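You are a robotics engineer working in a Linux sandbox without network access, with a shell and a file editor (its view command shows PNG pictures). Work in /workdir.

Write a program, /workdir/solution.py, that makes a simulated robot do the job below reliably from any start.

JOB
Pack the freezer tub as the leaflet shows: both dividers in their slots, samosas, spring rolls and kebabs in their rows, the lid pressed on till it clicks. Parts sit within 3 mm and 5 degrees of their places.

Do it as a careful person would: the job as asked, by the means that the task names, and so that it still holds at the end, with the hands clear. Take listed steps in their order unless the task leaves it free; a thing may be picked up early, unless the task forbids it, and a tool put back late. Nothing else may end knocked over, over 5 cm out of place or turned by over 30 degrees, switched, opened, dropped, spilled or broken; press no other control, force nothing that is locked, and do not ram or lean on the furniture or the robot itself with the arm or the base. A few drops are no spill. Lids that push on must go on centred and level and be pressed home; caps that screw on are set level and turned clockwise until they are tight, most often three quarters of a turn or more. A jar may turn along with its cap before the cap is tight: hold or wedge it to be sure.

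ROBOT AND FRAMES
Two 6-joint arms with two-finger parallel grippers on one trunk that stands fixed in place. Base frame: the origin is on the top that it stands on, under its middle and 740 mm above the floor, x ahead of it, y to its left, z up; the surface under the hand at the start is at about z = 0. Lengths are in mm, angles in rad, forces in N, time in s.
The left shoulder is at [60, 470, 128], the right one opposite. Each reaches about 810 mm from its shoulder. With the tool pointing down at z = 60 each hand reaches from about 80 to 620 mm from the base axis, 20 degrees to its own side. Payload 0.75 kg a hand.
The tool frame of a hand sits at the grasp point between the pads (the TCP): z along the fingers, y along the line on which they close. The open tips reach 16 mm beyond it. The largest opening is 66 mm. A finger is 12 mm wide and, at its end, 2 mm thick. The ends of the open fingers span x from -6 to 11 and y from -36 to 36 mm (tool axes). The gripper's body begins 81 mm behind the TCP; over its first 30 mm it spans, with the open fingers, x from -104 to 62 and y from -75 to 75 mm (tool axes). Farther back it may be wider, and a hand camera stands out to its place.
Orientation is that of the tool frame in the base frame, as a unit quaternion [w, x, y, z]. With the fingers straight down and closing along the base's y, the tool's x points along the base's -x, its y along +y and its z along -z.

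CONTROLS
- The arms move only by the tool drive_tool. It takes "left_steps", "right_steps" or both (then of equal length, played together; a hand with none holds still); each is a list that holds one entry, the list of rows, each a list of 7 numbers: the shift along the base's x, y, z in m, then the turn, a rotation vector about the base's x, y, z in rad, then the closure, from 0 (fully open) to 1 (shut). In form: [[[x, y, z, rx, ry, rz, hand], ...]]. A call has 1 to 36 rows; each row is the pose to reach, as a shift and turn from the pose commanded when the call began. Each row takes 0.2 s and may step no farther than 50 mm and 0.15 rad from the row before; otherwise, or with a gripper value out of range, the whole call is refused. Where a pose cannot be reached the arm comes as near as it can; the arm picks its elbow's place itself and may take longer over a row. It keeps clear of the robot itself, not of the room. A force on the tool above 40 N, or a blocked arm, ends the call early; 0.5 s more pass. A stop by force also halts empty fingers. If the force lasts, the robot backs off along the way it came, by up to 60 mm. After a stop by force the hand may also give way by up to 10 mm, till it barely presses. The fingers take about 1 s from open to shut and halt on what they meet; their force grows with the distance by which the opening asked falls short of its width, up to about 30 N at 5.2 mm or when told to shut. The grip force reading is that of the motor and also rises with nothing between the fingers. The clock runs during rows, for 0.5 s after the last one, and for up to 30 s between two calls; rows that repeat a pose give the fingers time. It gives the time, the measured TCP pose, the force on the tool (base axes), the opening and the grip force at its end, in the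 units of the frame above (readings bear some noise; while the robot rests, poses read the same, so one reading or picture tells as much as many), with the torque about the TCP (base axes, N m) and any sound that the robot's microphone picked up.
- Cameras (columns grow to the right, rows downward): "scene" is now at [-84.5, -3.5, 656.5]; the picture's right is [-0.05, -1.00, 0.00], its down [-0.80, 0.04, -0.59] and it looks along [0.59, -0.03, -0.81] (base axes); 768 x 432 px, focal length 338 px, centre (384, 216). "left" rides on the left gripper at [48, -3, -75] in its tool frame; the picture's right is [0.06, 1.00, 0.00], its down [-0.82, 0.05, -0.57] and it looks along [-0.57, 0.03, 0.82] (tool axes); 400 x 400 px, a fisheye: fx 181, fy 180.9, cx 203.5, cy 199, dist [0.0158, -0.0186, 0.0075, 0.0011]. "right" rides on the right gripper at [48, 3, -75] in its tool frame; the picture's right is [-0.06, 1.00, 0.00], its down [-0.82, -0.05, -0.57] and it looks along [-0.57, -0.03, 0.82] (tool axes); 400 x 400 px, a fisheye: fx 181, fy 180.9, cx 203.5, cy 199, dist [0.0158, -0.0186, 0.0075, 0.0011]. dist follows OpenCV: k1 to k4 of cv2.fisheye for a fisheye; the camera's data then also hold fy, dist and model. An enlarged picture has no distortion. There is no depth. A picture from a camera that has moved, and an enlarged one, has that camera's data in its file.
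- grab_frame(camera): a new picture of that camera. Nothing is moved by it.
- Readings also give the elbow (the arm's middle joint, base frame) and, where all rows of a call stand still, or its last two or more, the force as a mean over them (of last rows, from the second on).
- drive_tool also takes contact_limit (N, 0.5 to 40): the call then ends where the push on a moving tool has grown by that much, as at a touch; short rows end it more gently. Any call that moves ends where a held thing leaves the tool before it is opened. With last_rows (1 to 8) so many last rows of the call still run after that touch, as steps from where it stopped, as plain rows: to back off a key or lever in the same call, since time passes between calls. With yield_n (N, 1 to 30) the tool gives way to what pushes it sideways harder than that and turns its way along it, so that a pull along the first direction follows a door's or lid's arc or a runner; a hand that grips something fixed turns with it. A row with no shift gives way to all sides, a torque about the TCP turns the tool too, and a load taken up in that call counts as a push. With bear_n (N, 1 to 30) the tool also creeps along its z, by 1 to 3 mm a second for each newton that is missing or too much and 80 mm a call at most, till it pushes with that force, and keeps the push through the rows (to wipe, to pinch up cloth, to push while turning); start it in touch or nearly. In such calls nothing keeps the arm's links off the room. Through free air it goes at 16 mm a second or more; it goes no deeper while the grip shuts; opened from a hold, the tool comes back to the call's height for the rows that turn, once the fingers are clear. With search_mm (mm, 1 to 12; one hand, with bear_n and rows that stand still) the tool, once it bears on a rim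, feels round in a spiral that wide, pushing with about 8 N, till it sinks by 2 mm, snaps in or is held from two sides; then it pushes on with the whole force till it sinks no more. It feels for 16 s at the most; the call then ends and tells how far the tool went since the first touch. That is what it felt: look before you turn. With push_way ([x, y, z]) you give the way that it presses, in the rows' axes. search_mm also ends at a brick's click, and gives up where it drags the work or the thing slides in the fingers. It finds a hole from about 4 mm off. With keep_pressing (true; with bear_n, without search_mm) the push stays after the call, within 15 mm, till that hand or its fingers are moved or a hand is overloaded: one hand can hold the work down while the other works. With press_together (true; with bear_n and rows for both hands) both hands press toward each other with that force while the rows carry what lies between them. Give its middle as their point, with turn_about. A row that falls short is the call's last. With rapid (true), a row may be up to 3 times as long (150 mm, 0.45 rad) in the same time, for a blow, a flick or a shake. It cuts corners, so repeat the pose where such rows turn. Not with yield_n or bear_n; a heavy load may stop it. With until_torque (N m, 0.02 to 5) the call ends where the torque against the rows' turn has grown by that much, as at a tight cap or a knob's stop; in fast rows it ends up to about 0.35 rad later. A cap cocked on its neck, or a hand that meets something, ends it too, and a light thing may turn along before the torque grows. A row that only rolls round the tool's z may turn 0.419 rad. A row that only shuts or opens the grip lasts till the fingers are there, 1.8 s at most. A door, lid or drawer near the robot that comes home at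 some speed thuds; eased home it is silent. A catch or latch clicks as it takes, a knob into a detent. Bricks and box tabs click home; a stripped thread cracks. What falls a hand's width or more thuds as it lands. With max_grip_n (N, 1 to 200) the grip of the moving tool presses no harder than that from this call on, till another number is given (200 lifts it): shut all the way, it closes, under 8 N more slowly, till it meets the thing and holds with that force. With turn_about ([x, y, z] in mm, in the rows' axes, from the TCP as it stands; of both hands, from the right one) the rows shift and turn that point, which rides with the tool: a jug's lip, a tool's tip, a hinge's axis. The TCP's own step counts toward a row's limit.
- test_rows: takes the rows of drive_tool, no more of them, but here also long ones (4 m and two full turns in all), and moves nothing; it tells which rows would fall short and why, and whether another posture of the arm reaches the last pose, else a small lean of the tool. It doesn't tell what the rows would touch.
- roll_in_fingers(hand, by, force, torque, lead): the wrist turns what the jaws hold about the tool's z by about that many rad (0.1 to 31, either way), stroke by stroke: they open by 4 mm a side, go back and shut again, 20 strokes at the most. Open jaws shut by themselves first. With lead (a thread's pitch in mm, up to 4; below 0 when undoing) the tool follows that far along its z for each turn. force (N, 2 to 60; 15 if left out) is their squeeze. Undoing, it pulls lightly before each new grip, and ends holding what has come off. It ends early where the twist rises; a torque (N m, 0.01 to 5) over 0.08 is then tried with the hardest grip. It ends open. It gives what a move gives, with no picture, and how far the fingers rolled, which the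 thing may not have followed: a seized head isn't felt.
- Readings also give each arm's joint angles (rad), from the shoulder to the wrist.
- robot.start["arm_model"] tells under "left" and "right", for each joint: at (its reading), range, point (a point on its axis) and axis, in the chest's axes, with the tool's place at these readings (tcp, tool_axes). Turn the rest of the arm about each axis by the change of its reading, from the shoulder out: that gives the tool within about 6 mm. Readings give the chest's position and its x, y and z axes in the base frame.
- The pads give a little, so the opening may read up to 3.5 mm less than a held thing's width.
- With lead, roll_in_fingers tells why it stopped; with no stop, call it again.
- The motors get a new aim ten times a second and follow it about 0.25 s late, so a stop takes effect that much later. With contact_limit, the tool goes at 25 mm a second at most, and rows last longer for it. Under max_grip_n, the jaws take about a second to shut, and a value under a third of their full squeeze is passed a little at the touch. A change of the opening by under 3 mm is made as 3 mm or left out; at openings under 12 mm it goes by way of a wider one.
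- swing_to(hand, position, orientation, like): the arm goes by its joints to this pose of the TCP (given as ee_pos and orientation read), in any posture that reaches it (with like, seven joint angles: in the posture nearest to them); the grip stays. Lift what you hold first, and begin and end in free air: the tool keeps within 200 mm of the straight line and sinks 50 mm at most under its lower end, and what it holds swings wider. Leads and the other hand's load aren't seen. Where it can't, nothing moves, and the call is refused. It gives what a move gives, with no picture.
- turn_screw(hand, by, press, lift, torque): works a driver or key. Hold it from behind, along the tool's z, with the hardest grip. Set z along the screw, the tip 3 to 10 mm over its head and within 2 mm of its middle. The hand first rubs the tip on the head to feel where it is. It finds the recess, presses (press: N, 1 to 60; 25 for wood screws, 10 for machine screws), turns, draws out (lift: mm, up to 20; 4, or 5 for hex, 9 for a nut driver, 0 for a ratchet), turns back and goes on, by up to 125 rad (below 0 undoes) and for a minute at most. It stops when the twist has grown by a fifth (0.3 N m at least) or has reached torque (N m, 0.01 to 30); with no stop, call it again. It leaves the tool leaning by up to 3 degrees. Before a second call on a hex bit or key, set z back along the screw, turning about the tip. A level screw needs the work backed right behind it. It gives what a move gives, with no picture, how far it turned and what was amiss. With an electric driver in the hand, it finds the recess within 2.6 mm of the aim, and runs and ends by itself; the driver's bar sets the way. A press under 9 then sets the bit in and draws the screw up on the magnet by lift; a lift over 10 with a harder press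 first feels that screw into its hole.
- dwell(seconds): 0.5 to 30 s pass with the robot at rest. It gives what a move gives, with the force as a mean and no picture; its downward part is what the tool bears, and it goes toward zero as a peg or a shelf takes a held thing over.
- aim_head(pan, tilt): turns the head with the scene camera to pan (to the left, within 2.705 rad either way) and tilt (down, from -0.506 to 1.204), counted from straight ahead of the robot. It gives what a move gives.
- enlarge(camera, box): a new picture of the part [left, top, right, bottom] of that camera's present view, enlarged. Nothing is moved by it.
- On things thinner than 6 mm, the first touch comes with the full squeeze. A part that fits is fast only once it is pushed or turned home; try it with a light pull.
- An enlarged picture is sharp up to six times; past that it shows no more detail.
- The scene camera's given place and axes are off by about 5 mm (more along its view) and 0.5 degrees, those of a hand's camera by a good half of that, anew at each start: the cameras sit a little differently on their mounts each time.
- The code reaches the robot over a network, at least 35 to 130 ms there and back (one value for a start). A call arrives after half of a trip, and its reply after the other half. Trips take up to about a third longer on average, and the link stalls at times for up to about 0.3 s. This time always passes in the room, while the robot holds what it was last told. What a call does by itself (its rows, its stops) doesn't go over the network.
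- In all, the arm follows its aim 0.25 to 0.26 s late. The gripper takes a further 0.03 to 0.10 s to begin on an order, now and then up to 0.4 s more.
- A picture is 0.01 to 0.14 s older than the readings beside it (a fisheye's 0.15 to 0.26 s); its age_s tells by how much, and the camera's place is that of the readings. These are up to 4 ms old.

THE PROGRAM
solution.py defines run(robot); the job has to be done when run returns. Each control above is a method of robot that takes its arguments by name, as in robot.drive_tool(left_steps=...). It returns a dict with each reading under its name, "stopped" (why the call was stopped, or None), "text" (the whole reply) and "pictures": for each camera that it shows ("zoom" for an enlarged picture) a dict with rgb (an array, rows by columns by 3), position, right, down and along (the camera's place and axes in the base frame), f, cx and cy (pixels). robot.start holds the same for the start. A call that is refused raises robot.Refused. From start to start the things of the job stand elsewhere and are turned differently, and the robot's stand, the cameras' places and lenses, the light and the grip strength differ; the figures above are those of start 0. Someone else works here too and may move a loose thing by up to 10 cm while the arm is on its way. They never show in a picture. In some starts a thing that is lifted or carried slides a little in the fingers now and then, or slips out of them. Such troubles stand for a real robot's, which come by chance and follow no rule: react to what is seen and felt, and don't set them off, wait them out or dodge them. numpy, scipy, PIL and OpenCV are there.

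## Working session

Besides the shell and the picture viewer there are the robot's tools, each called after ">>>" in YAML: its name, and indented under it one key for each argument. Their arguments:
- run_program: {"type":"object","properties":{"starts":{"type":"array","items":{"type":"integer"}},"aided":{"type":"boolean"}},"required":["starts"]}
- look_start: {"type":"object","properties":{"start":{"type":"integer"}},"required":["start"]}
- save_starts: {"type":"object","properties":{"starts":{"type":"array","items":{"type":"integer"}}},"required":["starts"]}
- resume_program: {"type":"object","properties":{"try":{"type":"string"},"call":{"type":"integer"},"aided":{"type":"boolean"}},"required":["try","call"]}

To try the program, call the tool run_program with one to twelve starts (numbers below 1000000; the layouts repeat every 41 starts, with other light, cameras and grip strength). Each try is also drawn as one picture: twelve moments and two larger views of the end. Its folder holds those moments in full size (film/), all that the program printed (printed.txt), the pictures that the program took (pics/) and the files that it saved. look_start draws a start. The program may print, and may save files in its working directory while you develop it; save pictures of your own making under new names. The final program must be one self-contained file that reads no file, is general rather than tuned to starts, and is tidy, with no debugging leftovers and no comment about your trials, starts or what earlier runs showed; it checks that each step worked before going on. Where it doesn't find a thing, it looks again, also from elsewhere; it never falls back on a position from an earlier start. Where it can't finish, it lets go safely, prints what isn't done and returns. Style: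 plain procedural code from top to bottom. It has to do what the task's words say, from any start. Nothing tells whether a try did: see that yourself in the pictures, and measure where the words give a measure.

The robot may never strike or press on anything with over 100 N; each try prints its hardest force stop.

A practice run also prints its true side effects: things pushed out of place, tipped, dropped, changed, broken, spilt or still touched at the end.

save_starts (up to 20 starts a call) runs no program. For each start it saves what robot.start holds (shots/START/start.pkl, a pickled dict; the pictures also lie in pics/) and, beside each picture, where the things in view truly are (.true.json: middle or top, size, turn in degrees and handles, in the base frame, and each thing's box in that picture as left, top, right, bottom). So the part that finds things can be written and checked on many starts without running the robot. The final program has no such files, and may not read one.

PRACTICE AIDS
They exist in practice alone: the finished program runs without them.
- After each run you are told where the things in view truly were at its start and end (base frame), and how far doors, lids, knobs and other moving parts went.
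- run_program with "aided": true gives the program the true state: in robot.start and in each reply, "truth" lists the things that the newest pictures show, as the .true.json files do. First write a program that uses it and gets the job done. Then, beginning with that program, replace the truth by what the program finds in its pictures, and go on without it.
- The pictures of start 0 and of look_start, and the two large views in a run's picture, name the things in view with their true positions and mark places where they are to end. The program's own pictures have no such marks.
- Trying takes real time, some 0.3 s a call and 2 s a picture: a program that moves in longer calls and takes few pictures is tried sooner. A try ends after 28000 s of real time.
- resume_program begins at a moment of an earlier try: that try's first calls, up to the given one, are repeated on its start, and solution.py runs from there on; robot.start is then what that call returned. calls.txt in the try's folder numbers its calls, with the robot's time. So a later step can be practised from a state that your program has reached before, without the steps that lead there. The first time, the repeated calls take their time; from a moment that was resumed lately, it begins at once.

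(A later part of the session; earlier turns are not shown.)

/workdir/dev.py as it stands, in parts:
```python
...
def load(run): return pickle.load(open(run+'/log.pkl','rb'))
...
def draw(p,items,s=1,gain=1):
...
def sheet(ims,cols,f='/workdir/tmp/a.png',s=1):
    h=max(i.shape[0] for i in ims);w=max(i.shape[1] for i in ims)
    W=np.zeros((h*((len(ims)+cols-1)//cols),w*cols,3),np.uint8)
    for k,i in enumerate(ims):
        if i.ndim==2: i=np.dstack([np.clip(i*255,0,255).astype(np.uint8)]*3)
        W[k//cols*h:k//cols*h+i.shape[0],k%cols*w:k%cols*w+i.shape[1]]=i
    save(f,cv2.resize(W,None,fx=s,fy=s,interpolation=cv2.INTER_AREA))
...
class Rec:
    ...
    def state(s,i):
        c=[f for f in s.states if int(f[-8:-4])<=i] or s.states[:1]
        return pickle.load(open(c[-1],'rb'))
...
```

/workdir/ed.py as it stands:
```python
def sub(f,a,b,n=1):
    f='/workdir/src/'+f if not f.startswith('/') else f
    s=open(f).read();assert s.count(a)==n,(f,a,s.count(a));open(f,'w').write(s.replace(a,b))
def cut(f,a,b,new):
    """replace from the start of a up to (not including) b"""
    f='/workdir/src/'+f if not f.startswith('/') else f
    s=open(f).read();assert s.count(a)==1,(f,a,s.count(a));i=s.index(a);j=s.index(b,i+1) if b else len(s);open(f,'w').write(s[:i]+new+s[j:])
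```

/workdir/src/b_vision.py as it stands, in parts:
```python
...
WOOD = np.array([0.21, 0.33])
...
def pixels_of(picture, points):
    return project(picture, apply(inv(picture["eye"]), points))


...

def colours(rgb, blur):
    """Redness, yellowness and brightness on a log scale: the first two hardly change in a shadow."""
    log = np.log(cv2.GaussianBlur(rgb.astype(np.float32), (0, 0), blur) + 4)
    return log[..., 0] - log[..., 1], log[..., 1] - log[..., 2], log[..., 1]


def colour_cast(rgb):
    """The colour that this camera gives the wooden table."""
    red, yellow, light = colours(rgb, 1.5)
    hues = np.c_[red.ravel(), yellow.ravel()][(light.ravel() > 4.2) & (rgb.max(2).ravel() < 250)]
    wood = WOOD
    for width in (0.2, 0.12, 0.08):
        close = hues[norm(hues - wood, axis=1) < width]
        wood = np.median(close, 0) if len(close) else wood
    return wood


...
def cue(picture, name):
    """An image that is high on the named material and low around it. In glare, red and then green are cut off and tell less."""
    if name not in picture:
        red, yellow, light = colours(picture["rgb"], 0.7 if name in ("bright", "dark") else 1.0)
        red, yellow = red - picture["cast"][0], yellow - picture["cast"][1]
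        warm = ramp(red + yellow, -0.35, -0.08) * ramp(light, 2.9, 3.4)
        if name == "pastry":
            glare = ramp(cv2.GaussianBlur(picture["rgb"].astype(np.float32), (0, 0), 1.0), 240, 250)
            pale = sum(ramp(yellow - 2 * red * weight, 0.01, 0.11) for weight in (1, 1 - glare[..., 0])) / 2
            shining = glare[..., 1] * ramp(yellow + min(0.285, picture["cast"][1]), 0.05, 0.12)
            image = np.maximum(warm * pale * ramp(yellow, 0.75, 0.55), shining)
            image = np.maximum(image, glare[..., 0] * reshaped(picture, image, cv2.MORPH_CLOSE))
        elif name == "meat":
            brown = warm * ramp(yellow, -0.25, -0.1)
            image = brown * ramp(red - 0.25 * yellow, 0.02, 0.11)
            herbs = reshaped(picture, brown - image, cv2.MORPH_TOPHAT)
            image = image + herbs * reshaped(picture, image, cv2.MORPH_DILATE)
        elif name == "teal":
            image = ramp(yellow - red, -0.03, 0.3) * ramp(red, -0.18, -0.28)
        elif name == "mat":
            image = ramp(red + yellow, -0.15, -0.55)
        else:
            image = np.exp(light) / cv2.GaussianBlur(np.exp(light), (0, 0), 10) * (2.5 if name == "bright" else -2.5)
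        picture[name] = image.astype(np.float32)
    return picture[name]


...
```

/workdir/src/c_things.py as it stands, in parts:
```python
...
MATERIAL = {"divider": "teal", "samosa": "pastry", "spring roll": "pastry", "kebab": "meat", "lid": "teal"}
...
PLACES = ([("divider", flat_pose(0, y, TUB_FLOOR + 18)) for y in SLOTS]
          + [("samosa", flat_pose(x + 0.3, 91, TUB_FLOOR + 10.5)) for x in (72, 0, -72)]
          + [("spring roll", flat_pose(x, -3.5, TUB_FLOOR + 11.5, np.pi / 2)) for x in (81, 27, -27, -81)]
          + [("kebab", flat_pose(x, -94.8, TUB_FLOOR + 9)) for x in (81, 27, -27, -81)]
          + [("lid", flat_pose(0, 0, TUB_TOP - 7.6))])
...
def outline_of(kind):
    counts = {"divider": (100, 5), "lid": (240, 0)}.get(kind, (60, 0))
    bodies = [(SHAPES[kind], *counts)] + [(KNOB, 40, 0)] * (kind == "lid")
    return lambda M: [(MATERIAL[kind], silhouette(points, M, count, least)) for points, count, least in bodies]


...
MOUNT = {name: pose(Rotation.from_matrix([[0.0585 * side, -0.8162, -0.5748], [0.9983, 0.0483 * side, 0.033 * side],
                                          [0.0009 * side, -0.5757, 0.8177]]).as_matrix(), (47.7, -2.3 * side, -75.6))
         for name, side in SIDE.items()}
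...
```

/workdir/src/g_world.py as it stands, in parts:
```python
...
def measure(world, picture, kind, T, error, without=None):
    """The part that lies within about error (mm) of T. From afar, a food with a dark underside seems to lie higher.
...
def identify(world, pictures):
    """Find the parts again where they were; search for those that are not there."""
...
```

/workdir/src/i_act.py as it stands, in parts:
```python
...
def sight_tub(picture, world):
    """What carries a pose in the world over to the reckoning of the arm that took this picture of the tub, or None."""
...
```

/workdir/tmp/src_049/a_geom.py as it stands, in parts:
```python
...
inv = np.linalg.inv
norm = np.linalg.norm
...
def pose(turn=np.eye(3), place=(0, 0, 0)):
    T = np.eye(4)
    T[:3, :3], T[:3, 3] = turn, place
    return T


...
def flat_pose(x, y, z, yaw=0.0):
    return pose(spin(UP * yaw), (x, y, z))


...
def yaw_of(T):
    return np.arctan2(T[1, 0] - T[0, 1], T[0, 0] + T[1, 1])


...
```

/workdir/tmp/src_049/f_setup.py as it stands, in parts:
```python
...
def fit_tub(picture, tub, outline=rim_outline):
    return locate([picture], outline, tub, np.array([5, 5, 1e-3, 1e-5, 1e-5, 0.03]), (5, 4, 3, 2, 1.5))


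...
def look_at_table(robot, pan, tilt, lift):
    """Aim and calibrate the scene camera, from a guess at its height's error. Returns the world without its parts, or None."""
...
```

```bash
cd /workdir && cat > un.py <<'EOF'
"""replay of the scene camera's pictures of an unaided run"""
from dev import *
import json
class Un:
    def __init__(s,r):
        s.r=r+'/pics/';s.f={int(f.split('/')[-1].split('_')[0]):f for f in glob.glob(s.r+'*.png') if '/000_' not in f}
        s.j={n:json.load(open(f[:-3]+'json')) for n,f in s.f.items()}
        s.scene=sorted(n for n in s.f if s.j[n]['position'][2]>600);s.q=list(s.scene)
    def raw(s,n): return dict(s.j[n],rgb=cv2.imread(s.f[n])[...,::-1].copy(),position=np.array(s.j[n]['position']))
    def aim_head(s,**k): pass
    def grab_frame(s,**k): return {'pictures':{'scene':s.raw(s.q.pop(0))}}
    def enlarge(s,**k): return {'pictures':{'zoom':s.raw(s.q.pop(0))}}
    def pic(s,n,world): return dict(s.raw(n),eye=world['scene']['eye'],cast=world['scene']['cast'],range=750,blocks=[])
EOF
cat > u4.py <<'EOF'
from un import *
u=Un('runs/053_start32');world=look_at_table(u,0,1,0)
print(world['tub'][:3,3],world['scene']['cast'])
ns=[n for n in u.scene if u.j[n]['f']>1100]
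tub=flat_pose(394,-77,12,0)@pose()
tub[:2,3]+=world['tub'][:2,3]-[402,-108]
ims=[]
for n in ns[-10:-1]:
    p=u.pic(n,world);T,sh=fit_tub(p,tub);world['tub']=T
    world['parts']=[{'kind':'divider','T':T@pl,'share':1} for k,pl in PLACES[:2]]
    out=[]
    for k,pl in PLACES[5:13]:
        m=measure(world,p,k,T@pl,4);e=(inv(T)@m['T']-pl)[:2,3]
        out.append('%5.1f %5.1f'%(*e,) if m['share']>.6 else '     -     ')
    print(n,'%.2f'%sh,T[:2,3],'|'.join(out));ims.append(p['rgb'])
sheet(ims[-1:],1,s=1.6)
EOF
python u4.py
```

```text
[ 408.55 -106.86   12.  ] [0.23 0.32]
690 1.00 [400.47 -76.21]  -0.6  -1.9|  0.4  -0.8|  1.0  -1.3|     -     |     -     |     -     |     -     |     -     
721 1.00 [400.48 -76.21]  -0.4  -1.9|  0.4  -0.8|  1.2  -1.2|  1.8   0.5|     -     |     -     |     -     |     -     
751 1.00 [400.48 -76.22]  -0.4  -1.9|  0.3  -0.7|  1.3  -1.2|  1.6  -1.0|     -     |     -     |     -     |     -     
776 1.00 [400.49 -76.22]  -0.5  -1.9|  0.4  -0.7|  1.3  -1.3|  1.6  -1.0| -0.6   0.1|     -     |     -     |     -     
804 1.00 [400.22 -76.54]  -0.6  -1.9|  0.5  -0.7|  1.2  -1.2|  1.8  -1.0| -0.5   0.1| -1.3  -1.1|     -     |     -     
829 1.00 [400.2  -76.55]  -0.5  -1.8|  0.7  -0.6|  1.2  -1.2|  1.7  -1.0| -0.6   0.1| -1.2  -1.2|     -     |     -     
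859 1.00 [400.19 -76.55]  -0.4  -1.8|  0.7  -0.6|  1.3  -1.1|  1.7  -1.0| -0.5   0.1| -1.3  -1.2|  1.3  -0.8|     -     
890 1.00 [400.2  -76.55]  -0.5  -1.8|  0.6  -0.7|  1.2  -1.2|  1.7  -1.0| -0.5   0.1| -1.3  -1.2|  1.3  -0.8|     -     
917 1.00 [400.22 -76.55]  -0.5  -1.9|  0.4  -0.7|  1.2  -1.1|  1.7  -0.9| -0.5   0.1| -1.3  -1.2|  1.3  -0.8| -0.5   0.9
```

```bash
cd /workdir && cp -r src tmp/src_053 && python - <<'EOF'
from ed import *
import glob
f=[x.split('/')[-1] for x in glob.glob('src/*.py') if 'def colour_cast' in open(x).read()][0];print(f)
sub(f,'''    """The colour that this camera gives the wooden table."""
    red, yellow, light = colours(rgb, 1.5)
''','''    """The redness and yellowness that this camera gives the wooden table, and the gain that it needs if it is dim."""
    gain = max(1.0, 115 / (1 + np.percentile(rgb[..., 1], 70)))
    red, yellow, light = colours(gain * rgb, 1.5)
''')
sub(f,'''        wood = np.median(close, 0) if len(close) else wood
    return wood
''','''        wood = np.median(close, 0) if len(close) else wood
    return np.r_[wood, gain]
''')
sub(f,'''        red, yellow, light = colours(picture["rgb"], 0.7 if name in ("bright", "dark") else 1.0)
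''','''        gain = picture["cast"][2]
        red, yellow, light = colours(gain * picture["rgb"], 0.7 if name in ("bright", "dark") else gain ** 0.3)
''')
EOF
grep -n "WOOD" src/*.py
cat > u5.py <<'EOF'
from un import *
u=Un('runs/053_start31');world=look_at_table(u,0,1,0)
print(world['tub'][:3,3],world['scene']['cast'])
ims=[]
for n in (1088,1089):
    p=u.pic(n,world);ims+=[(p['rgb']*2.6).clip(0,255).astype(np.uint8),np.dstack([(cue(p,k)*255).clip(0,255) for k in('meat','pastry','teal')]).astype(np.uint8)]
sheet(ims,2)
for ns in ((90,91,92),(1087,1088,1089),(1662,1663,1664)):
    world['parts']=[];pics=[u.pic(n,world) for n in ns];world['tub'],sh=fit_tub(pics[0],world['tub'])
    identify(world,pics);print(ns,'tub',world['tub'][:2,3],sh)
    for p in world['parts']: print('   %-12s %.2f'%(p['kind'],p['share']),p['T'][:3,3]-np.r_[world['tub'][:2,3]-[402.5,-108],0],'%.0f'%np.degrees(yaw_of(p['T'])))
EOF
python u5.py
```

```text
b_vision.py
src/b_vision.py:5:WOOD = np.array([0.21, 0.33])
src/b_vision.py:47:    wood = WOOD
src/f_setup.py:10:    arm = {"name": name, "errors": np.zeros(len(ERROR_SPREAD)), "mount": MOUNT[name], "cast": WOOD, "closure": 0.0,
src/f_setup.py:61:    scene = dict(scene, eye=pose(axes, scene["position"] + UP * lift), cast=WOOD, range=750, blocks=[])
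[ 405.73 -108.92   12.  ] [0.2  0.4  2.61]
(90, 91, 92) tub [ 405.72 -108.9 ] 1.0
   divider      0.83 [ 204.41 -106.91   38.  ] 90
   divider      0.74 [ 248.93 -107.87   38.  ] 89
   lid          0.97 [ 309.76 -430.77   12.  ] 105
   samosa       1.00 [413.79 255.78  22.66] 102
   samosa       1.00 [346.34 175.68  22.62] 108
   samosa       1.00 [282.18 216.95  22.59] 67
   spring roll  1.00 [513.36 277.25  23.31] 35
   spring roll  0.92 [577.83 193.08  11.39] 117
   kebab        0.90 [155.43 -64.74   9.4 ] 0
   spring roll  0.88 [129.75 246.64  11.38] 172
   kebab        0.83 [385.53  87.21  20.69] 0
   spring roll  0.82 [133.51 108.04  11.42] 148
   kebab        0.80 [269.6  145.59  20.68] -0
   kebab        0.73 [465.41  87.02  20.78] 0
(1087, 1088, 1089) tub [ 407.3  -108.87] 1.0
   divider      0.93 [ 405.45 -163.41   38.  ] -1
   lid          0.97 [ 308.16 -430.77   12.  ] 105
   samosa       0.95 [402.46 -18.1   26.79] 0
   spring roll  0.95 [511.78 276.94  23.32] 35
   spring roll  0.93 [ 482.65 -111.88   27.19] 89
   samosa       0.93 [331.41 -16.02  26.49] -0
   spring roll  0.85 [577.58 192.79  11.4 ] 116
   kebab        0.85 [153.63 -64.85   9.33] -0
   samosa       0.83 [475.39 -16.55  26.71] 0
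   spring roll  0.83 [132.56 108.17  11.49] 149
   kebab        0.78 [267.75 145.28  20.66] -0
   kebab        0.77 [463.9   87.02  20.74] 0
   kebab        0.77 [384.01  87.19  20.67] 0
(1662, 1663, 1664) tub [ 407.29 -108.88] 1.0
   divider      0.92 [ 405.45 -163.38   38.  ] -1
   lid          0.98 [ 308.23 -430.77   12.  ] 105
   spring roll  0.97 [ 482.65 -111.81   27.3 ] 89
   samosa       0.95 [402.46 -18.06  26.72] 1
   samosa       0.95 [331.46 -16.    26.46] -0
   spring roll  0.87 [132.42  -0.01  11.34] 91
   spring roll  0.83 [133.63 107.92  11.36] 149
   spring roll  0.82 [575.89 192.66  11.52] 115
   kebab        0.77 [463.82  87.1   20.73] 0
   kebab        0.77 [267.81 145.33  20.66] 0
   kebab        0.75 [384.01  87.19  20.68] 0
   samosa       0.73 [475.67 -16.88  26.72] -1
   kebab        0.72 [155.71 -64.79   9.18] -0
```

View /workdir/tmp/a.png

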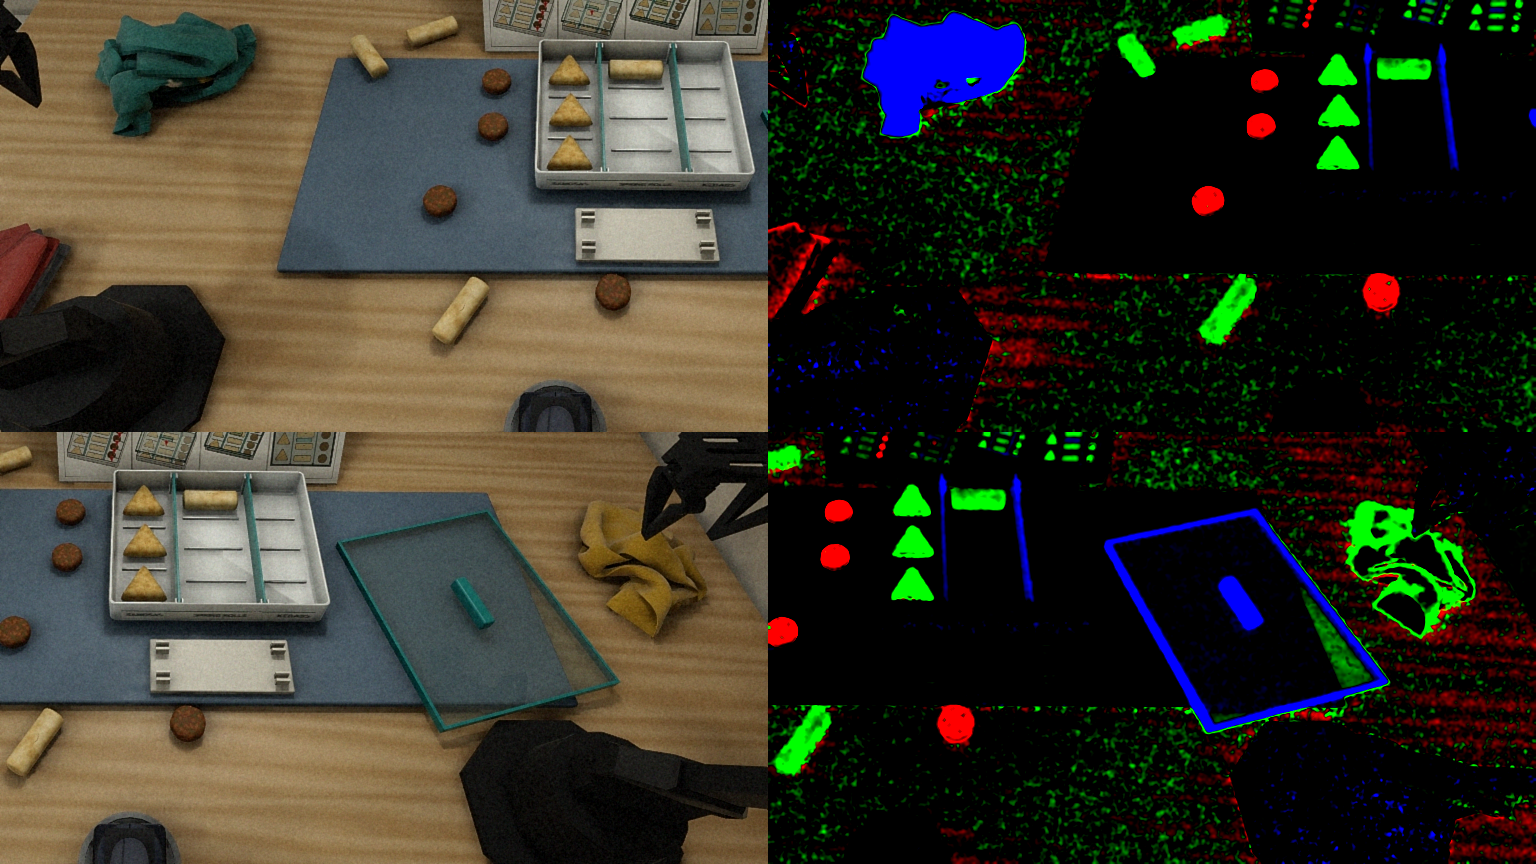

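```bash
cd /workdir && cat > u6.py <<'EOF'
from un import *
ims=[]
for r,n in (('runs/053_start31',91),('runs/053_start37',None),('runs/053_start34',None)):
    u=Un(r);world=look_at_table(u,0,1,0);n=n or [k for k in u.scene if k>85 and u.j[k]['f']<1100][0]
    p=u.pic(n,world);T=flat_pose(385,87,21);T[:2,3]+=world['tub'][:2,3]-[402,-108]
    m=measure(world,p,'kebab',T,4);c=pixels_of(p,m['T'][:3,3]).round().astype(int);g=p['cast'][2]
    print(r,p['cast'],m['share'])
    print(np.array([cv2.blur(p['rgb'],(7,1))[c[1]+d,c[0]] for d in range(-18,22,2)]).T)
    cut=lambda im:cv2.resize(im[c[1]-30:c[1]+30,c[0]-30:c[0]+30],None,fx=6,fy=6,interpolation=0)
    ims+=[cut((p['rgb']*g).clip(0,255).astype(np.uint8)),cut(cue(p,'meat'))]
    # dark things and light things
    for name,pt in (('mat',[300,60,12]),('rack',[225,-108,20]),('robot',[60,470,150]),('wood',[120,20,0])):
        q=pixels_of(p,np.array(pt,float)).round().astype(int);print(name,p['rgb'][q[1]-3:q[1]+4,q[0]-3:q[0]+4].mean((0,1)),end=' ')
    print()
sheet(ims[0::2]+ims[1::2],3)
EOF
python u6.py
```

```text
runs/053_start31 [0.2  0.4  2.61] 0.8333333333333334
[[28 31 33 33 33 34 34 37 37 31 32 36 29 22 14 11 11 10 16 25]
 [33 33 24 22 23 22 22 23 23 21 23 24 17 11  6  6 11 13 21 30]
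 [37 35 16 11 11 11 11 12 12  9 11 12  7  5  1  4 12 15 23 33]]
mat [31.41 36.55 40.04] rack [18.76 32.2  29.35] robot [8.86 8.53 7.71] wood [60.57 50.8  35.82] 
runs/053_start37 [0.2  0.32 1.  ] 1.0
[[ 92  98 111 110 107 115 111 112 118 113 108 122 106  85  61  54  42  46  59  87]
 [103 103  84  77  79  80  79  75  79  78  77  84  72  54  36  34  37  50  66  95]
 [112 108  66  49  49  53  51  49  52  50  49  56  46  31  18  20  35  55  72 104]]
mat [103.51 113.86 123.  ] rack [83.31 91.22 84.53] robot [52.98 50.39 47.45] wood [151.73 123.69  92.08] 
runs/053_start34 [0.22 0.32 1.  ] 1.0
[[103 116 126 120 120 127 124 127 133 123 120 128 112  83  61  51  53  53  57  99]
 [111 113  89  84  85  88  85  83  90  87  87  88  74  50  34  30  49  57  62 106]
 [121 117  67  55  55  59  57  54  61  58  55  57  47  27  16  19  49  62  67 116]]
mat [115.86 124.35 134.04] rack [51.63 86.55 75.41] robot [57.65 53.78 50.82] wood [104.59  81.29  57.65] 
```

View /workdir/tmp/a.png

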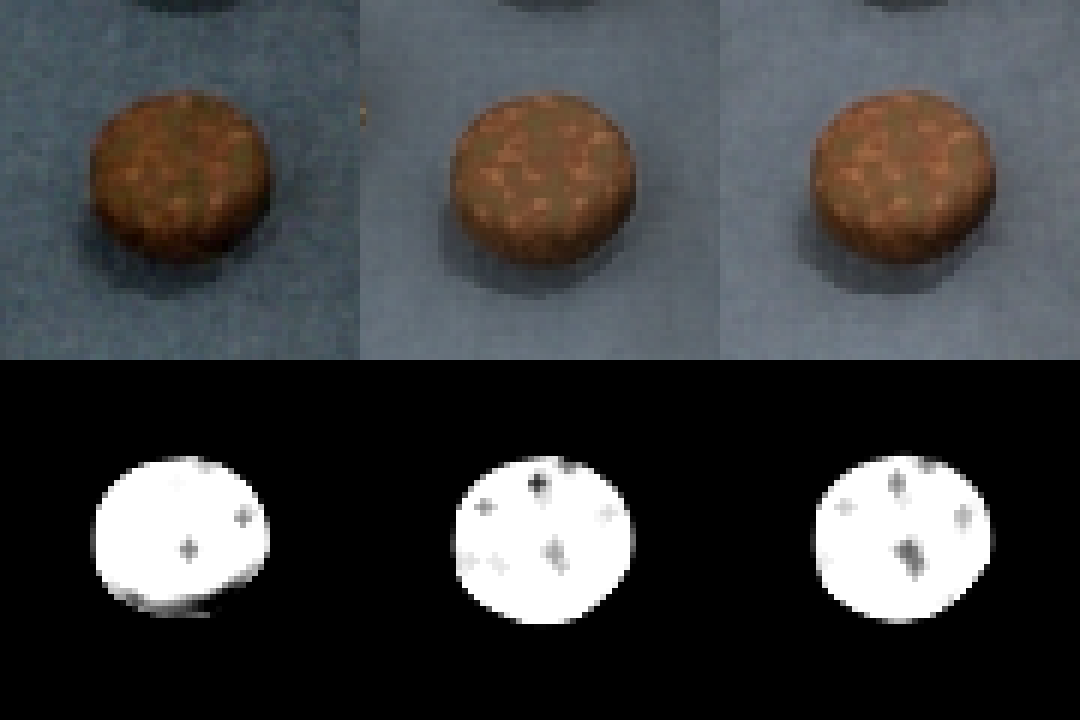

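```bash
cd /workdir && python - <<'EOF'
from ed import *
f='b_vision.py'
sub(f,'''def colours(rgb, blur):
    """Redness, yellowness and brightness on a log scale: the first two hardly change in a shadow."""
    log = np.log(cv2.GaussianBlur(rgb.astype(np.float32), (0, 0), blur) + 4)
''','''def colours(rgb, blur, gain):
    """Redness, yellowness and brightness on a log scale: the first two hardly change in a shadow."""
    log = np.log(gain * (cv2.GaussianBlur(rgb.astype(np.float32), (0, 0), blur) + SRGB_OFFSET) - SRGB_OFFSET + 4)
''')
sub(f,'''    gain = max(1.0, 115 / (1 + np.percentile(rgb[..., 1], 70)))
    red, yellow, light = colours(gain * rgb, 1.5)
''','''    gain = max(1.0, (DIM + SRGB_OFFSET) / (np.percentile(rgb[..., 1], 70) + SRGB_OFFSET))
    red, yellow, light = colours(rgb, 1.5, gain)
''')
sub(f,'''        gain = picture["cast"][2]
        red, yellow, light = colours(gain * picture["rgb"], 0.7 if name in ("bright", "dark") else gain ** 0.3)
''','''        gain = float(picture["cast"][2])
        red, yellow, light = colours(picture["rgb"], 0.7 if name in ("bright", "dark") else gain ** 0.3, gain)
''')
sub(f,'''WOOD = np.array([0.21, 0.33])
''','''WOOD = np.array([0.21, 0.33])
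DIM, SRGB_OFFSET = 115, 14
''')
sub('f_setup.py','''"mount": MOUNT[name], "cast": WOOD, "closure"''','''"mount": MOUNT[name], "cast": None, "closure"''')
sub('f_setup.py','''cast=WOOD, range=750''','''cast=None, range=750''')
EOF
python u5.py; grep -n "colours(" src/*.py *.py | grep -v "^t[0-9]\|^u[0-9]\|solution" | cut -c1-150
```

```text
[ 405.82 -108.62   12.  ] [0.17 0.33 2.26]
(90, 91, 92) tub [ 405.82 -108.59] 1.0
   divider      0.96 [ 247.62 -107.82   38.  ] 90
   divider      0.88 [ 204.51 -107.31   38.  ] 91
   lid          1.00 [ 309.71 -431.1    12.  ] 105
   samosa       1.00 [347.43 176.08  22.42] 109
   samosa       1.00 [282.7  217.56  22.43] 67
   spring roll  1.00 [513.83 277.54  23.25] 35
   kebab        0.98 [270.56 145.96  20.61] -0
   samosa       0.97 [414.27 256.05  22.62] 103
   kebab        0.97 [156.06 -64.98   9.34] -0
   spring roll  0.95 [129.99 247.35  10.97] 172
   kebab        0.93 [386.73  87.67  20.62] 0
   spring roll  0.92 [579.16 193.18  11.17] 117
   kebab        0.92 [467.75  87.83  20.65] 0
   spring roll  0.90 [134.78 108.14  11.3 ] 149
(1087, 1088, 1089) tub [ 407.38 -108.56] 1.0
   divider      0.98 [ 398.82 -163.22   38.  ] -1
   lid          1.00 [ 308.14 -431.07   12.  ] 105
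   kebab        1.00 [385.42  87.91  20.62] 0
   kebab        1.00 [268.99 145.92  20.61] -0
   spring roll  0.98 [133.36 108.47  11.24] 149
   samosa       0.97 [331.43 -15.99  26.49] -0
   spring roll  0.97 [ 482.95 -112.11   27.08] 89
   spring roll  0.97 [512.3  277.26  23.18] 35
   kebab        0.97 [154.41 -64.99   9.3 ] -0
   kebab        0.97 [466.39  87.67  20.67] 0
   samosa       0.90 [403.2  -18.05  26.52] 0
   spring roll  0.85 [578.72 193.31  11.22] 116
   samosa       0.83 [475.95 -16.84  26.67] -1
(1662, 1663, 1664) tub [ 407.38 -108.57] 1.0
   divider      0.99 [ 398.93 -163.25   38.  ] -1
   lid          1.00 [ 308.14 -431.08   12.  ] 105
   kebab        1.00 [385.72  87.59  20.62] 0
   spring roll  0.98 [134.28 108.2   11.28] 148
   spring roll  0.97 [ 482.97 -111.94   27.19] 89
   kebab        0.97 [269.04 145.91  20.62] -0
   samosa       0.95 [331.55 -15.97  26.45] -0
   spring roll  0.95 [132.79   0.1   11.19] 90
   kebab        0.95 [154.26 -64.71   9.26] 0
   samosa       0.93 [402.87 -18.06  26.6 ] 0
   kebab        0.90 [466.3   87.69  20.66] 0
   spring roll  0.82 [577.15 193.01  11.21] 115
   samosa       0.77 [475.44 -16.71  26.8 ] -1
src/b_vision.py:37:def colours(rgb, blur, gain):
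src/b_vision.py:46:    red, yellow, light = colours(rgb, 1.5, gain)
src/b_vision.py:69:        red, yellow, light = colours(picture["rgb"], 0.7 if name in ("bright", "dark") else gain ** 0.3, gain)
```

View /workdir/tmp/a.png

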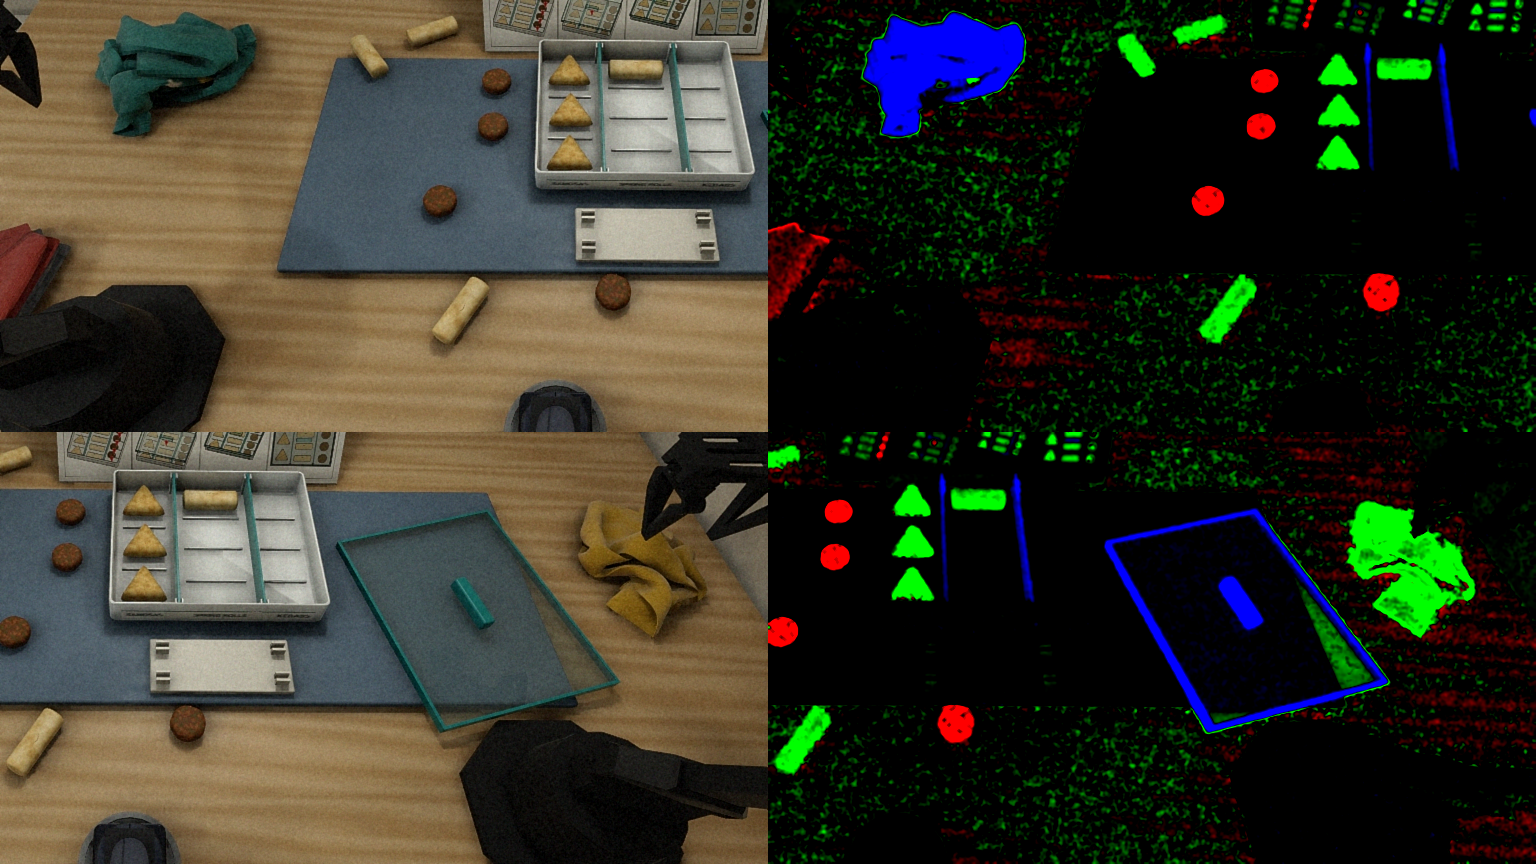

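```bash
cd /workdir && cat > dim.py <<'EOF'
def dimmed(rgb,k,rng):
    v=rgb/255.;lin=np.where(v<0.04045,v/12.92,((v+.055)/1.055)**2.4)*k
    v=np.where(lin<0.0031308,lin*12.92,1.055*lin**(1/2.4)-.055)*255
    v=v+rng.normal(0,1.5,rgb.shape[:2]+(1,))+cv2.GaussianBlur(rng.normal(0,2.2,rgb.shape),(0,0),.8)
    return v.round().clip(0,255).astype(np.uint8)
EOF
cat > u7.py <<'EOF'
from un import *
exec(open('dim.py').read())
g=np.random.default_rng(0)
a=Un('runs/053_start31').raw(91)['rgb'];b=dimmed(Un('runs/053_start37').raw(9)['rgb'],0.1,g)
for im in (a,b):
    r,y,l=colours(im,1.0,2.3);hp=lambda x:(x-cv2.GaussianBlur(x,(0,0),5))[215:255,470:530].std()
    print(np.percentile(im[...,1],70),'noise',hp(r),hp(y),hp(l),hp(im[...,1].astype(np.float32)))
import collections
res=collections.defaultdict(list)
for r in ('runs/052_start502','runs/052_start505','runs/052_start511'):
    R=Rec(r);casts={}
    for name,i in (('left',3),('right',6)):
        raw=cv2.imread(r+'/pics/%03d_zoom.png'%i)[...,::-1];casts[name]=(colour_cast(raw),colour_cast(dimmed(raw,0.1,g)))
    print(r,casts)
    for i,t in R.notes:
        w=t.split()[0]
        if w in('seen','tub') and i in R.files:
            p=R.pic(i);name=p['arm']['name'];world=R.state(i)[1]
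            ps=[dict(p,cast=casts[name][0]),dict(p,cast=casts[name][1],rgb=dimmed(p['rgb'],0.1,g))]
            if w=='tub':
                s=[sight_tub(q,world) for q in ps]
                res['tub'].append((s[0] is not None,s[1] is not None,norm((s[0]@world['tub']-s[1]@world['tub'])[:2,3]) if all(x is not None for x in s) else np.nan))
            else:
                part=min(world['parts'],key=lambda x:norm((x['T']-p['arm']['tool'])[:2,3]))
                m=[measure(world,q,part['kind'],part['T'],9,part) for q in ps]
                res[part['kind']].append((m[0]['share'],m[1]['share'],norm((m[0]['T']-m[1]['T'])[:2,3])))
for k,v in res.items(): v=np.array(v,float);print(k,len(v),'mean',np.nanmean(v,0),'min',np.nanmin(v,0),'max',np.nanmax(v,0))
EOF
ls runs | grep 052; python u7.py
```

```text
052_start493
052_start496
052_start499
052_start502
052_start505
052_start508
052_start511
052_start514
45.0 noise 0.010781862 0.009045329 0.016885987 1.5600187
45.0 noise 0.01538711 0.013580937 0.016528443 1.8821822
runs/052_start502 {'left': (array([0.22, 0.36, 1.  ], dtype=float32), array([0.22, 0.36, 2.48])), 'right': (array([0.22, 0.38, 1.22]), array([0.22, 0.38, 3.15]))}
Traceback (most recent call last):
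  File "/workdir/u7.py", line 21, in <module>
    s=[sight_tub(q,world) for q in ps]
       ~~~~~~~~~^^^^^^^^^
  File "/workdir/src/i_act.py", line 131, in sight_tub
    note("  tub", share, difference(picture["eye"] @ inv(nudged(picture["eye"], x * spread)) @ tub, tub) * DEG); show("tub", picture, "tub", picture["eye"] @ inv(nudged(picture["eye"], x * spread)) @ tub)  #D
    ^^^^
NameError: name 'note' is not defined. Did you mean: 'None'?
```

```bash
cd /workdir && sed -i 's/^import collections/import collections\nnote=show=lambda *a:0;DEG=1/' u7.py && python u7.py
```

```text
45.0 noise 0.010781862 0.009045329 0.016885987 1.5600187
45.0 noise 0.01538711 0.013580937 0.016528443 1.8821822
runs/052_start502 {'left': (array([0.22, 0.36, 1.  ], dtype=float32), array([0.22, 0.36, 2.48])), 'right': (array([0.22, 0.38, 1.22]), array([0.22, 0.38, 3.15]))}
Traceback (most recent call last):
  File "/workdir/u7.py", line 22, in <module>
    s=[sight_tub(q,world) for q in ps]
       ~~~~~~~~~^^^^^^^^^
  File "/workdir/src/i_act.py", line 131, in sight_tub
    note("  tub", share, difference(picture["eye"] @ inv(nudged(picture["eye"], x * spread)) @ tub, tub) * DEG); show("tub", picture, "tub", picture["eye"] @ inv(nudged(picture["eye"], x * spread)) @ tub)  #D
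    ^^^^
NameError: name 'note' is not defined. Did you mean: 'None'?
```

```bash
cd /workdir && sed -i 's/^note=show=lambda \*a:0;DEG=1/import dev;dev.note=dev.show=lambda *a:0;dev.DEG=1/' u7.py && python u7.py
```

```text
45.0 noise 0.010781862 0.009045329 0.016885987 1.5600187
45.0 noise 0.01538711 0.013580937 0.016528443 1.8821822
runs/052_start502 {'left': (array([0.22, 0.36, 1.  ], dtype=float32), array([0.22, 0.36, 2.48])), 'right': (array([0.22, 0.38, 1.22]), array([0.22, 0.38, 3.15]))}
runs/052_start505 {'left': (array([0.2 , 0.23, 1.  ], dtype=float32), array([0.2 , 0.23, 1.93])), 'right': (array([0.19, 0.28, 1.  ], dtype=float32), array([0.2 , 0.28, 2.26]))}
runs/052_start511 {'left': (array([0.21, 0.34, 1.  ], dtype=float32), array([0.21, 0.34, 2.35])), 'right': (array([0.29, 0.39, 1.01]), array([0.29, 0.39, 2.63]))}
divider 7 mean [0.98 0.98 0.31] min [0.88 0.95 0.04] max [1.   1.   1.22]
tub 80 mean [0.84 0.88 0.13] min [0. 0. 0.] max [1.   1.   0.76]
samosa 16 mean [0.99 0.89 1.  ] min [0.95 0.12 0.03] max [1.   1.   7.73]
spring roll 17 mean [0.92 0.86 0.83] min [0. 0. 0.] max [1.   0.98 5.27]
kebab 23 mean [0.98 0.85 1.28] min [0.88 0.57 0.02] max [1.   1.   5.85]
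lid 3 mean [1.   1.   0.06] min [1.   1.   0.05] max [1.   1.   0.07]
```

```bash
cd /workdir && python - <<'EOF'
from ed import *
sub('b_vision.py','''        red, yellow, light = colours(picture["rgb"], 0.7 if name in ("bright", "dark") else gain ** 0.3, gain)
''','''        blur = 0.7 if name in ("bright", "dark") else 1 + 0.25 * (gain - 1) * picture["f"] / picture["range"]
        red, yellow, light = colours(picture["rgb"], blur, gain)
''')
EOF
python u7.py | tail -6; python u5.py | awk '/tub/{print} !/tub/{printf "%s %s, ", $1, ($1=="spring"?$3:$2)}'
```

```text
divider 7 mean [0.97 0.98 0.41] min [0.85 0.95 0.06] max [1.   1.   0.65]
tub 80 mean [0.85 0.8  0.17] min [0.   0.   0.01] max [1.   1.   0.76]
samosa 16 mean [0.99 0.91 1.02] min [0.95 0.43 0.15] max [1.  1.  6.9]
spring roll 17 mean [0.92 0.89 0.4 ] min [0. 0. 0.] max [1.   1.   2.18]
kebab 23 mean [0.98 0.87 0.94] min [0.87 0.53 0.02] max [1.   1.   3.77]
lid 3 mean [1.   1.   0.11] min [1.   1.   0.07] max [1.   1.   0.15]
[ 405.83, (90, 91, 92) tub [ 405.82 -108.62] 1.0
divider 0.95, divider 0.88, lid 1.00, samosa 1.00, samosa 1.00, spring 1.00, samosa 0.98, kebab 0.98, spring 0.97, kebab 0.97, kebab 0.93, kebab 0.92, spring 0.90, spring 0.90, (1087, 1088, 1089) tub [ 407.39 -108.59] 1.0
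divider 0.97, lid 1.00, spring 1.00, kebab 1.00, kebab 1.00, spring 0.97, spring 0.97, kebab 0.95, kebab 0.95, samosa 0.93, samosa 0.92, spring 0.83, samosa 0.77, (1662, 1663, 1664) tub [ 407.39 -108.6 ] 1.0
divider 0.98, lid 1.00, kebab 1.00, spring 0.97, spring 0.97, kebab 0.95, kebab 0.95, spring 0.93, samosa 0.90, kebab 0.90, samosa 0.88, spring 0.80, samosa 0.75, 
```

```bash
cd /workdir && python - <<'EOF'
s=open('u7.py').read()
s=s.replace("                res[part['kind']].append(","""                if m[0]['share']-m[1]['share']>0.25 or norm((m[0]['T']-m[1]['T'])[:2,3])>2.5:
                    print(r[-3:],name,i,part['kind'],m[0]['share'],m[1]['share'],(m[0]['T']-m[1]['T'])[:3,3])
                    k=ps[1]['cast'][2];ims+=[draw(ps[0],[(outline_of(part['kind']),m[0]['T'])]),cue(ps[0],MATERIAL[part['kind']]),draw(dict(ps[1],rgb=((ps[1]['rgb']+14.)*k-14).clip(0,255).astype(np.uint8)),[(outline_of(part['kind']),m[1]['T'])]),cue(ps[1],MATERIAL[part['kind']])]
                res[part['kind']].append(""").replace("res=collections","ims=[];res=collections")
open('u8.py','w').write(s+"sheet(ims[:24],8,s=0.5)\n")
EOF
python u8.py | grep -v "^runs"
```

```text
45.0 noise 0.010781862 0.009045329 0.016885987 1.5600187
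45.0 noise 0.01538711 0.013580937 0.016528443 1.8821822
502 right 806 kebab 1.0 0.65 [-1.16 -1.59  5.25]
502 right 841 kebab 1.0 0.5333333333333333 [-1.84 -3.29  7.88]
502 right 897 kebab 1.0 0.6333333333333333 [-1.35 -1.84  2.4 ]
511 left 239 samosa 0.95 0.43333333333333335 [ 6.1  -3.22  2.62]
511 right 527 kebab 1.0 0.9714285714285714 [-0.03 -3.31  2.44]
511 right 555 kebab 1.0 0.6833333333333333 [-0.08 -1.    3.69]
divider 7 mean [0.97 0.98 0.41] min [0.85 0.95 0.06] max [1.   1.   0.65]
tub 80 mean [0.85 0.8  0.17] min [0.   0.   0.01] max [1.   1.   0.76]
samosa 16 mean [0.99 0.91 1.02] min [0.95 0.43 0.15] max [1.  1.  6.9]
spring roll 17 mean [0.92 0.89 0.4 ] min [0. 0. 0.] max [1.   1.   2.18]
kebab 23 mean [0.98 0.87 0.94] min [0.87 0.53 0.02] max [1.   1.   3.77]
lid 3 mean [1.   1.   0.11] min [1.   1.   0.07] max [1.   1.   0.15]
```

View /workdir/tmp/a.png

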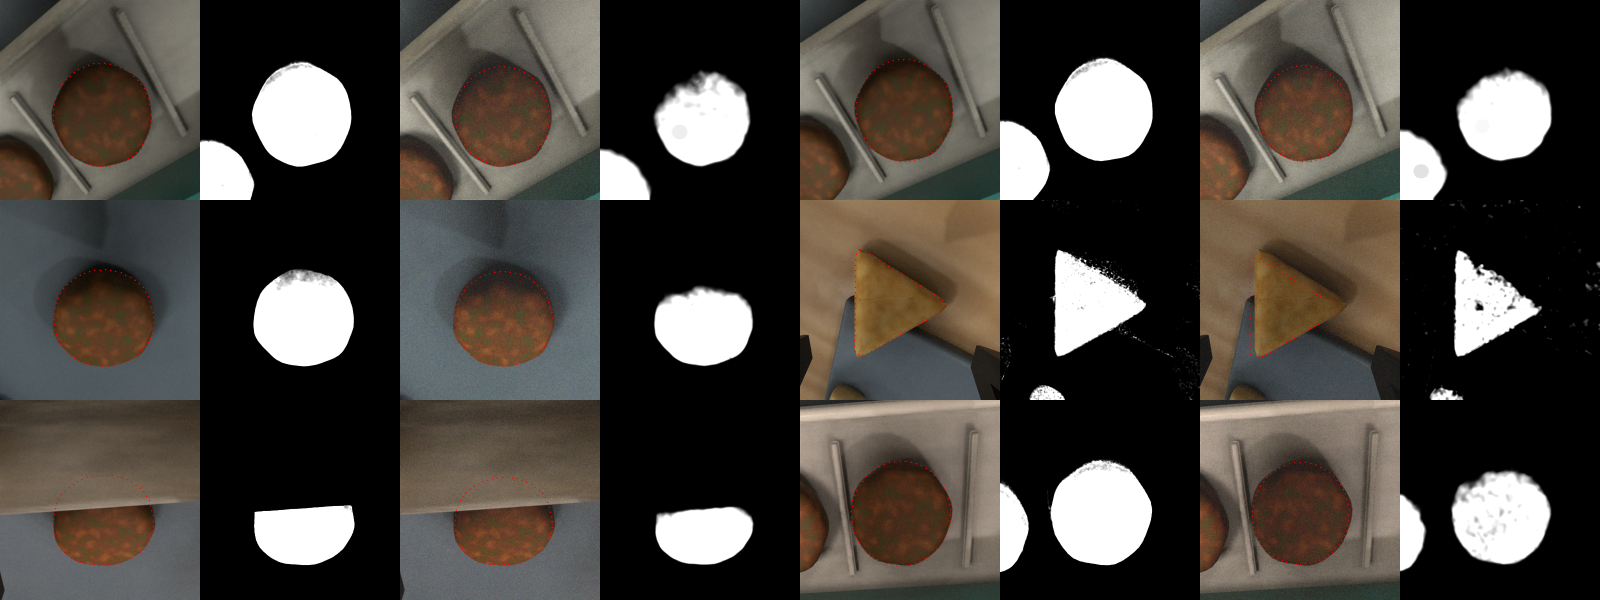

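```bash
cd /workdir && python - <<'EOF'
from ed import *
f='b_vision.py'
sub(f,'''DIM, SRGB_OFFSET = 115, 14
''','''LEVELS, DIM_LEVEL = np.arange(768.0), 115
LIGHT = np.where(LEVELS < 10.3, LEVELS / 3294.6, ((LEVELS + 14) / 269) ** 2.4)  # what each level means by the sRGB curve
''')
sub(f,'''    log = np.log(gain * (cv2.GaussianBlur(rgb.astype(np.float32), (0, 0), blur) + SRGB_OFFSET) - SRGB_OFFSET + 4)
''','''    exposed = np.interp(gain * LIGHT, LIGHT, LEVELS)
    log = np.log(np.interp(cv2.GaussianBlur(rgb.astype(np.float32), (0, 0), blur), LEVELS, exposed).astype(np.float32) + 4)
''')
sub(f,'''    gain = max(1.0, (DIM + SRGB_OFFSET) / (np.percentile(rgb[..., 1], 70) + SRGB_OFFSET))
''','''    gain = LIGHT[DIM_LEVEL] / LIGHT[int(np.percentile(rgb[..., 1], 70).clip(1, DIM_LEVEL))]
''')
sub(f,'''        gain = float(picture["cast"][2])
        blur = 0.7 if name in ("bright", "dark") else 1 + 0.25 * (gain - 1) * picture["f"] / picture["range"]
''','''        gain = picture["cast"][2]
        blur = 0.7 if name in ("bright", "dark") else 1 + 0.15 * np.log(gain) * picture["f"] / picture["range"]
''')
EOF
sed -i 's/k=ps\[1\]\[.cast.\]\[2\];/k=ps[1]["cast"][2]**(1\/2.4);/' u8.py; sed -i 's/colours(im,1.0,2.3)/colours(im,1.0,6.5)/' u7.py u8.py
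python u8.py; python u5.py | awk '/tub/{print} !/tub/{printf "%s %s, ", $1, ($1=="spring"?$3:$2)}'
```

```text
45.0 noise 0.010845933 0.009092412 0.01697517 1.5600187
45.0 noise 0.015475473 0.013651522 0.016617717 1.8821822
runs/052_start502 {'left': (array([0.22, 0.36, 1.  ]), array([0.22, 0.36, 8.85])), 'right': (array([0.22, 0.38, 1.6 ]), array([ 0.22,  0.38, 15.66]))}
runs/052_start505 {'left': (array([0.2 , 0.23, 1.  ]), array([0.2 , 0.23, 4.82])), 'right': (array([0.19, 0.28, 1.  ]), array([0.2 , 0.28, 7.1 ]))}
runs/052_start511 {'left': (array([0.21, 0.34, 1.  ]), array([0.21, 0.34, 7.74])), 'right': (array([0.29, 0.39, 1.02]), array([ 0.29,  0.39, 10.21]))}
divider 7 mean [0.97 0.98 0.3 ] min [0.86 0.92 0.02] max [1.   1.   0.54]
tub 80 mean [0.85 0.85 0.23] min [0.   0.   0.01] max [1.   1.   3.73]
samosa 16 mean [0.99 0.93 0.42] min [0.95 0.83 0.13] max [1.   1.   1.21]
spring roll 17 mean [0.92 0.89 0.28] min [0. 0. 0.] max [1.   1.   2.16]
kebab 23 mean [0.98 0.96 0.51] min [0.87 0.88 0.01] max [1.  1.  2.2]
lid 3 mean [1.   1.   0.08] min [1.   1.   0.05] max [1.   1.   0.13]
[ 405.85, (90, 91, 92) tub [ 405.84 -108.56] 1.0
divider 0.87, divider 0.87, lid 1.00, samosa 1.00, samosa 1.00, spring 1.00, kebab 1.00, samosa 0.98, kebab 0.98, kebab 0.97, kebab 0.93, spring 0.92, spring 0.88, spring 0.77, (1087, 1088, 1089) tub [ 407.41 -108.54] 1.0
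divider 0.91, lid 1.00, kebab 1.00, kebab 1.00, kebab 1.00, spring 0.98, spring 0.97, kebab 0.95, spring 0.93, samosa 0.92, samosa 0.90, spring 0.82, samosa 0.73, (1662, 1663, 1664) tub [ 407.41 -108.54] 1.0
divider 0.89, lid 1.00, kebab 1.00, kebab 0.98, kebab 0.98, kebab 0.97, spring 0.95, samosa 0.92, samosa 0.92, spring 0.92, spring 0.92, samosa 0.88, spring 0.75, Traceback (most recent call last):
  File "/workdir/u8.py", line 32, in <module>
    sheet(ims[:24],8,s=0.5)
    ~~~~~^^^^^^^^^^^^^^^^^^
  File "/workdir/dev.py", line 19, in sheet
    h=max(i.shape[0] for i in ims);w=max(i.shape[1] for i in ims)
ValueError: max() iterable argument is empty
```

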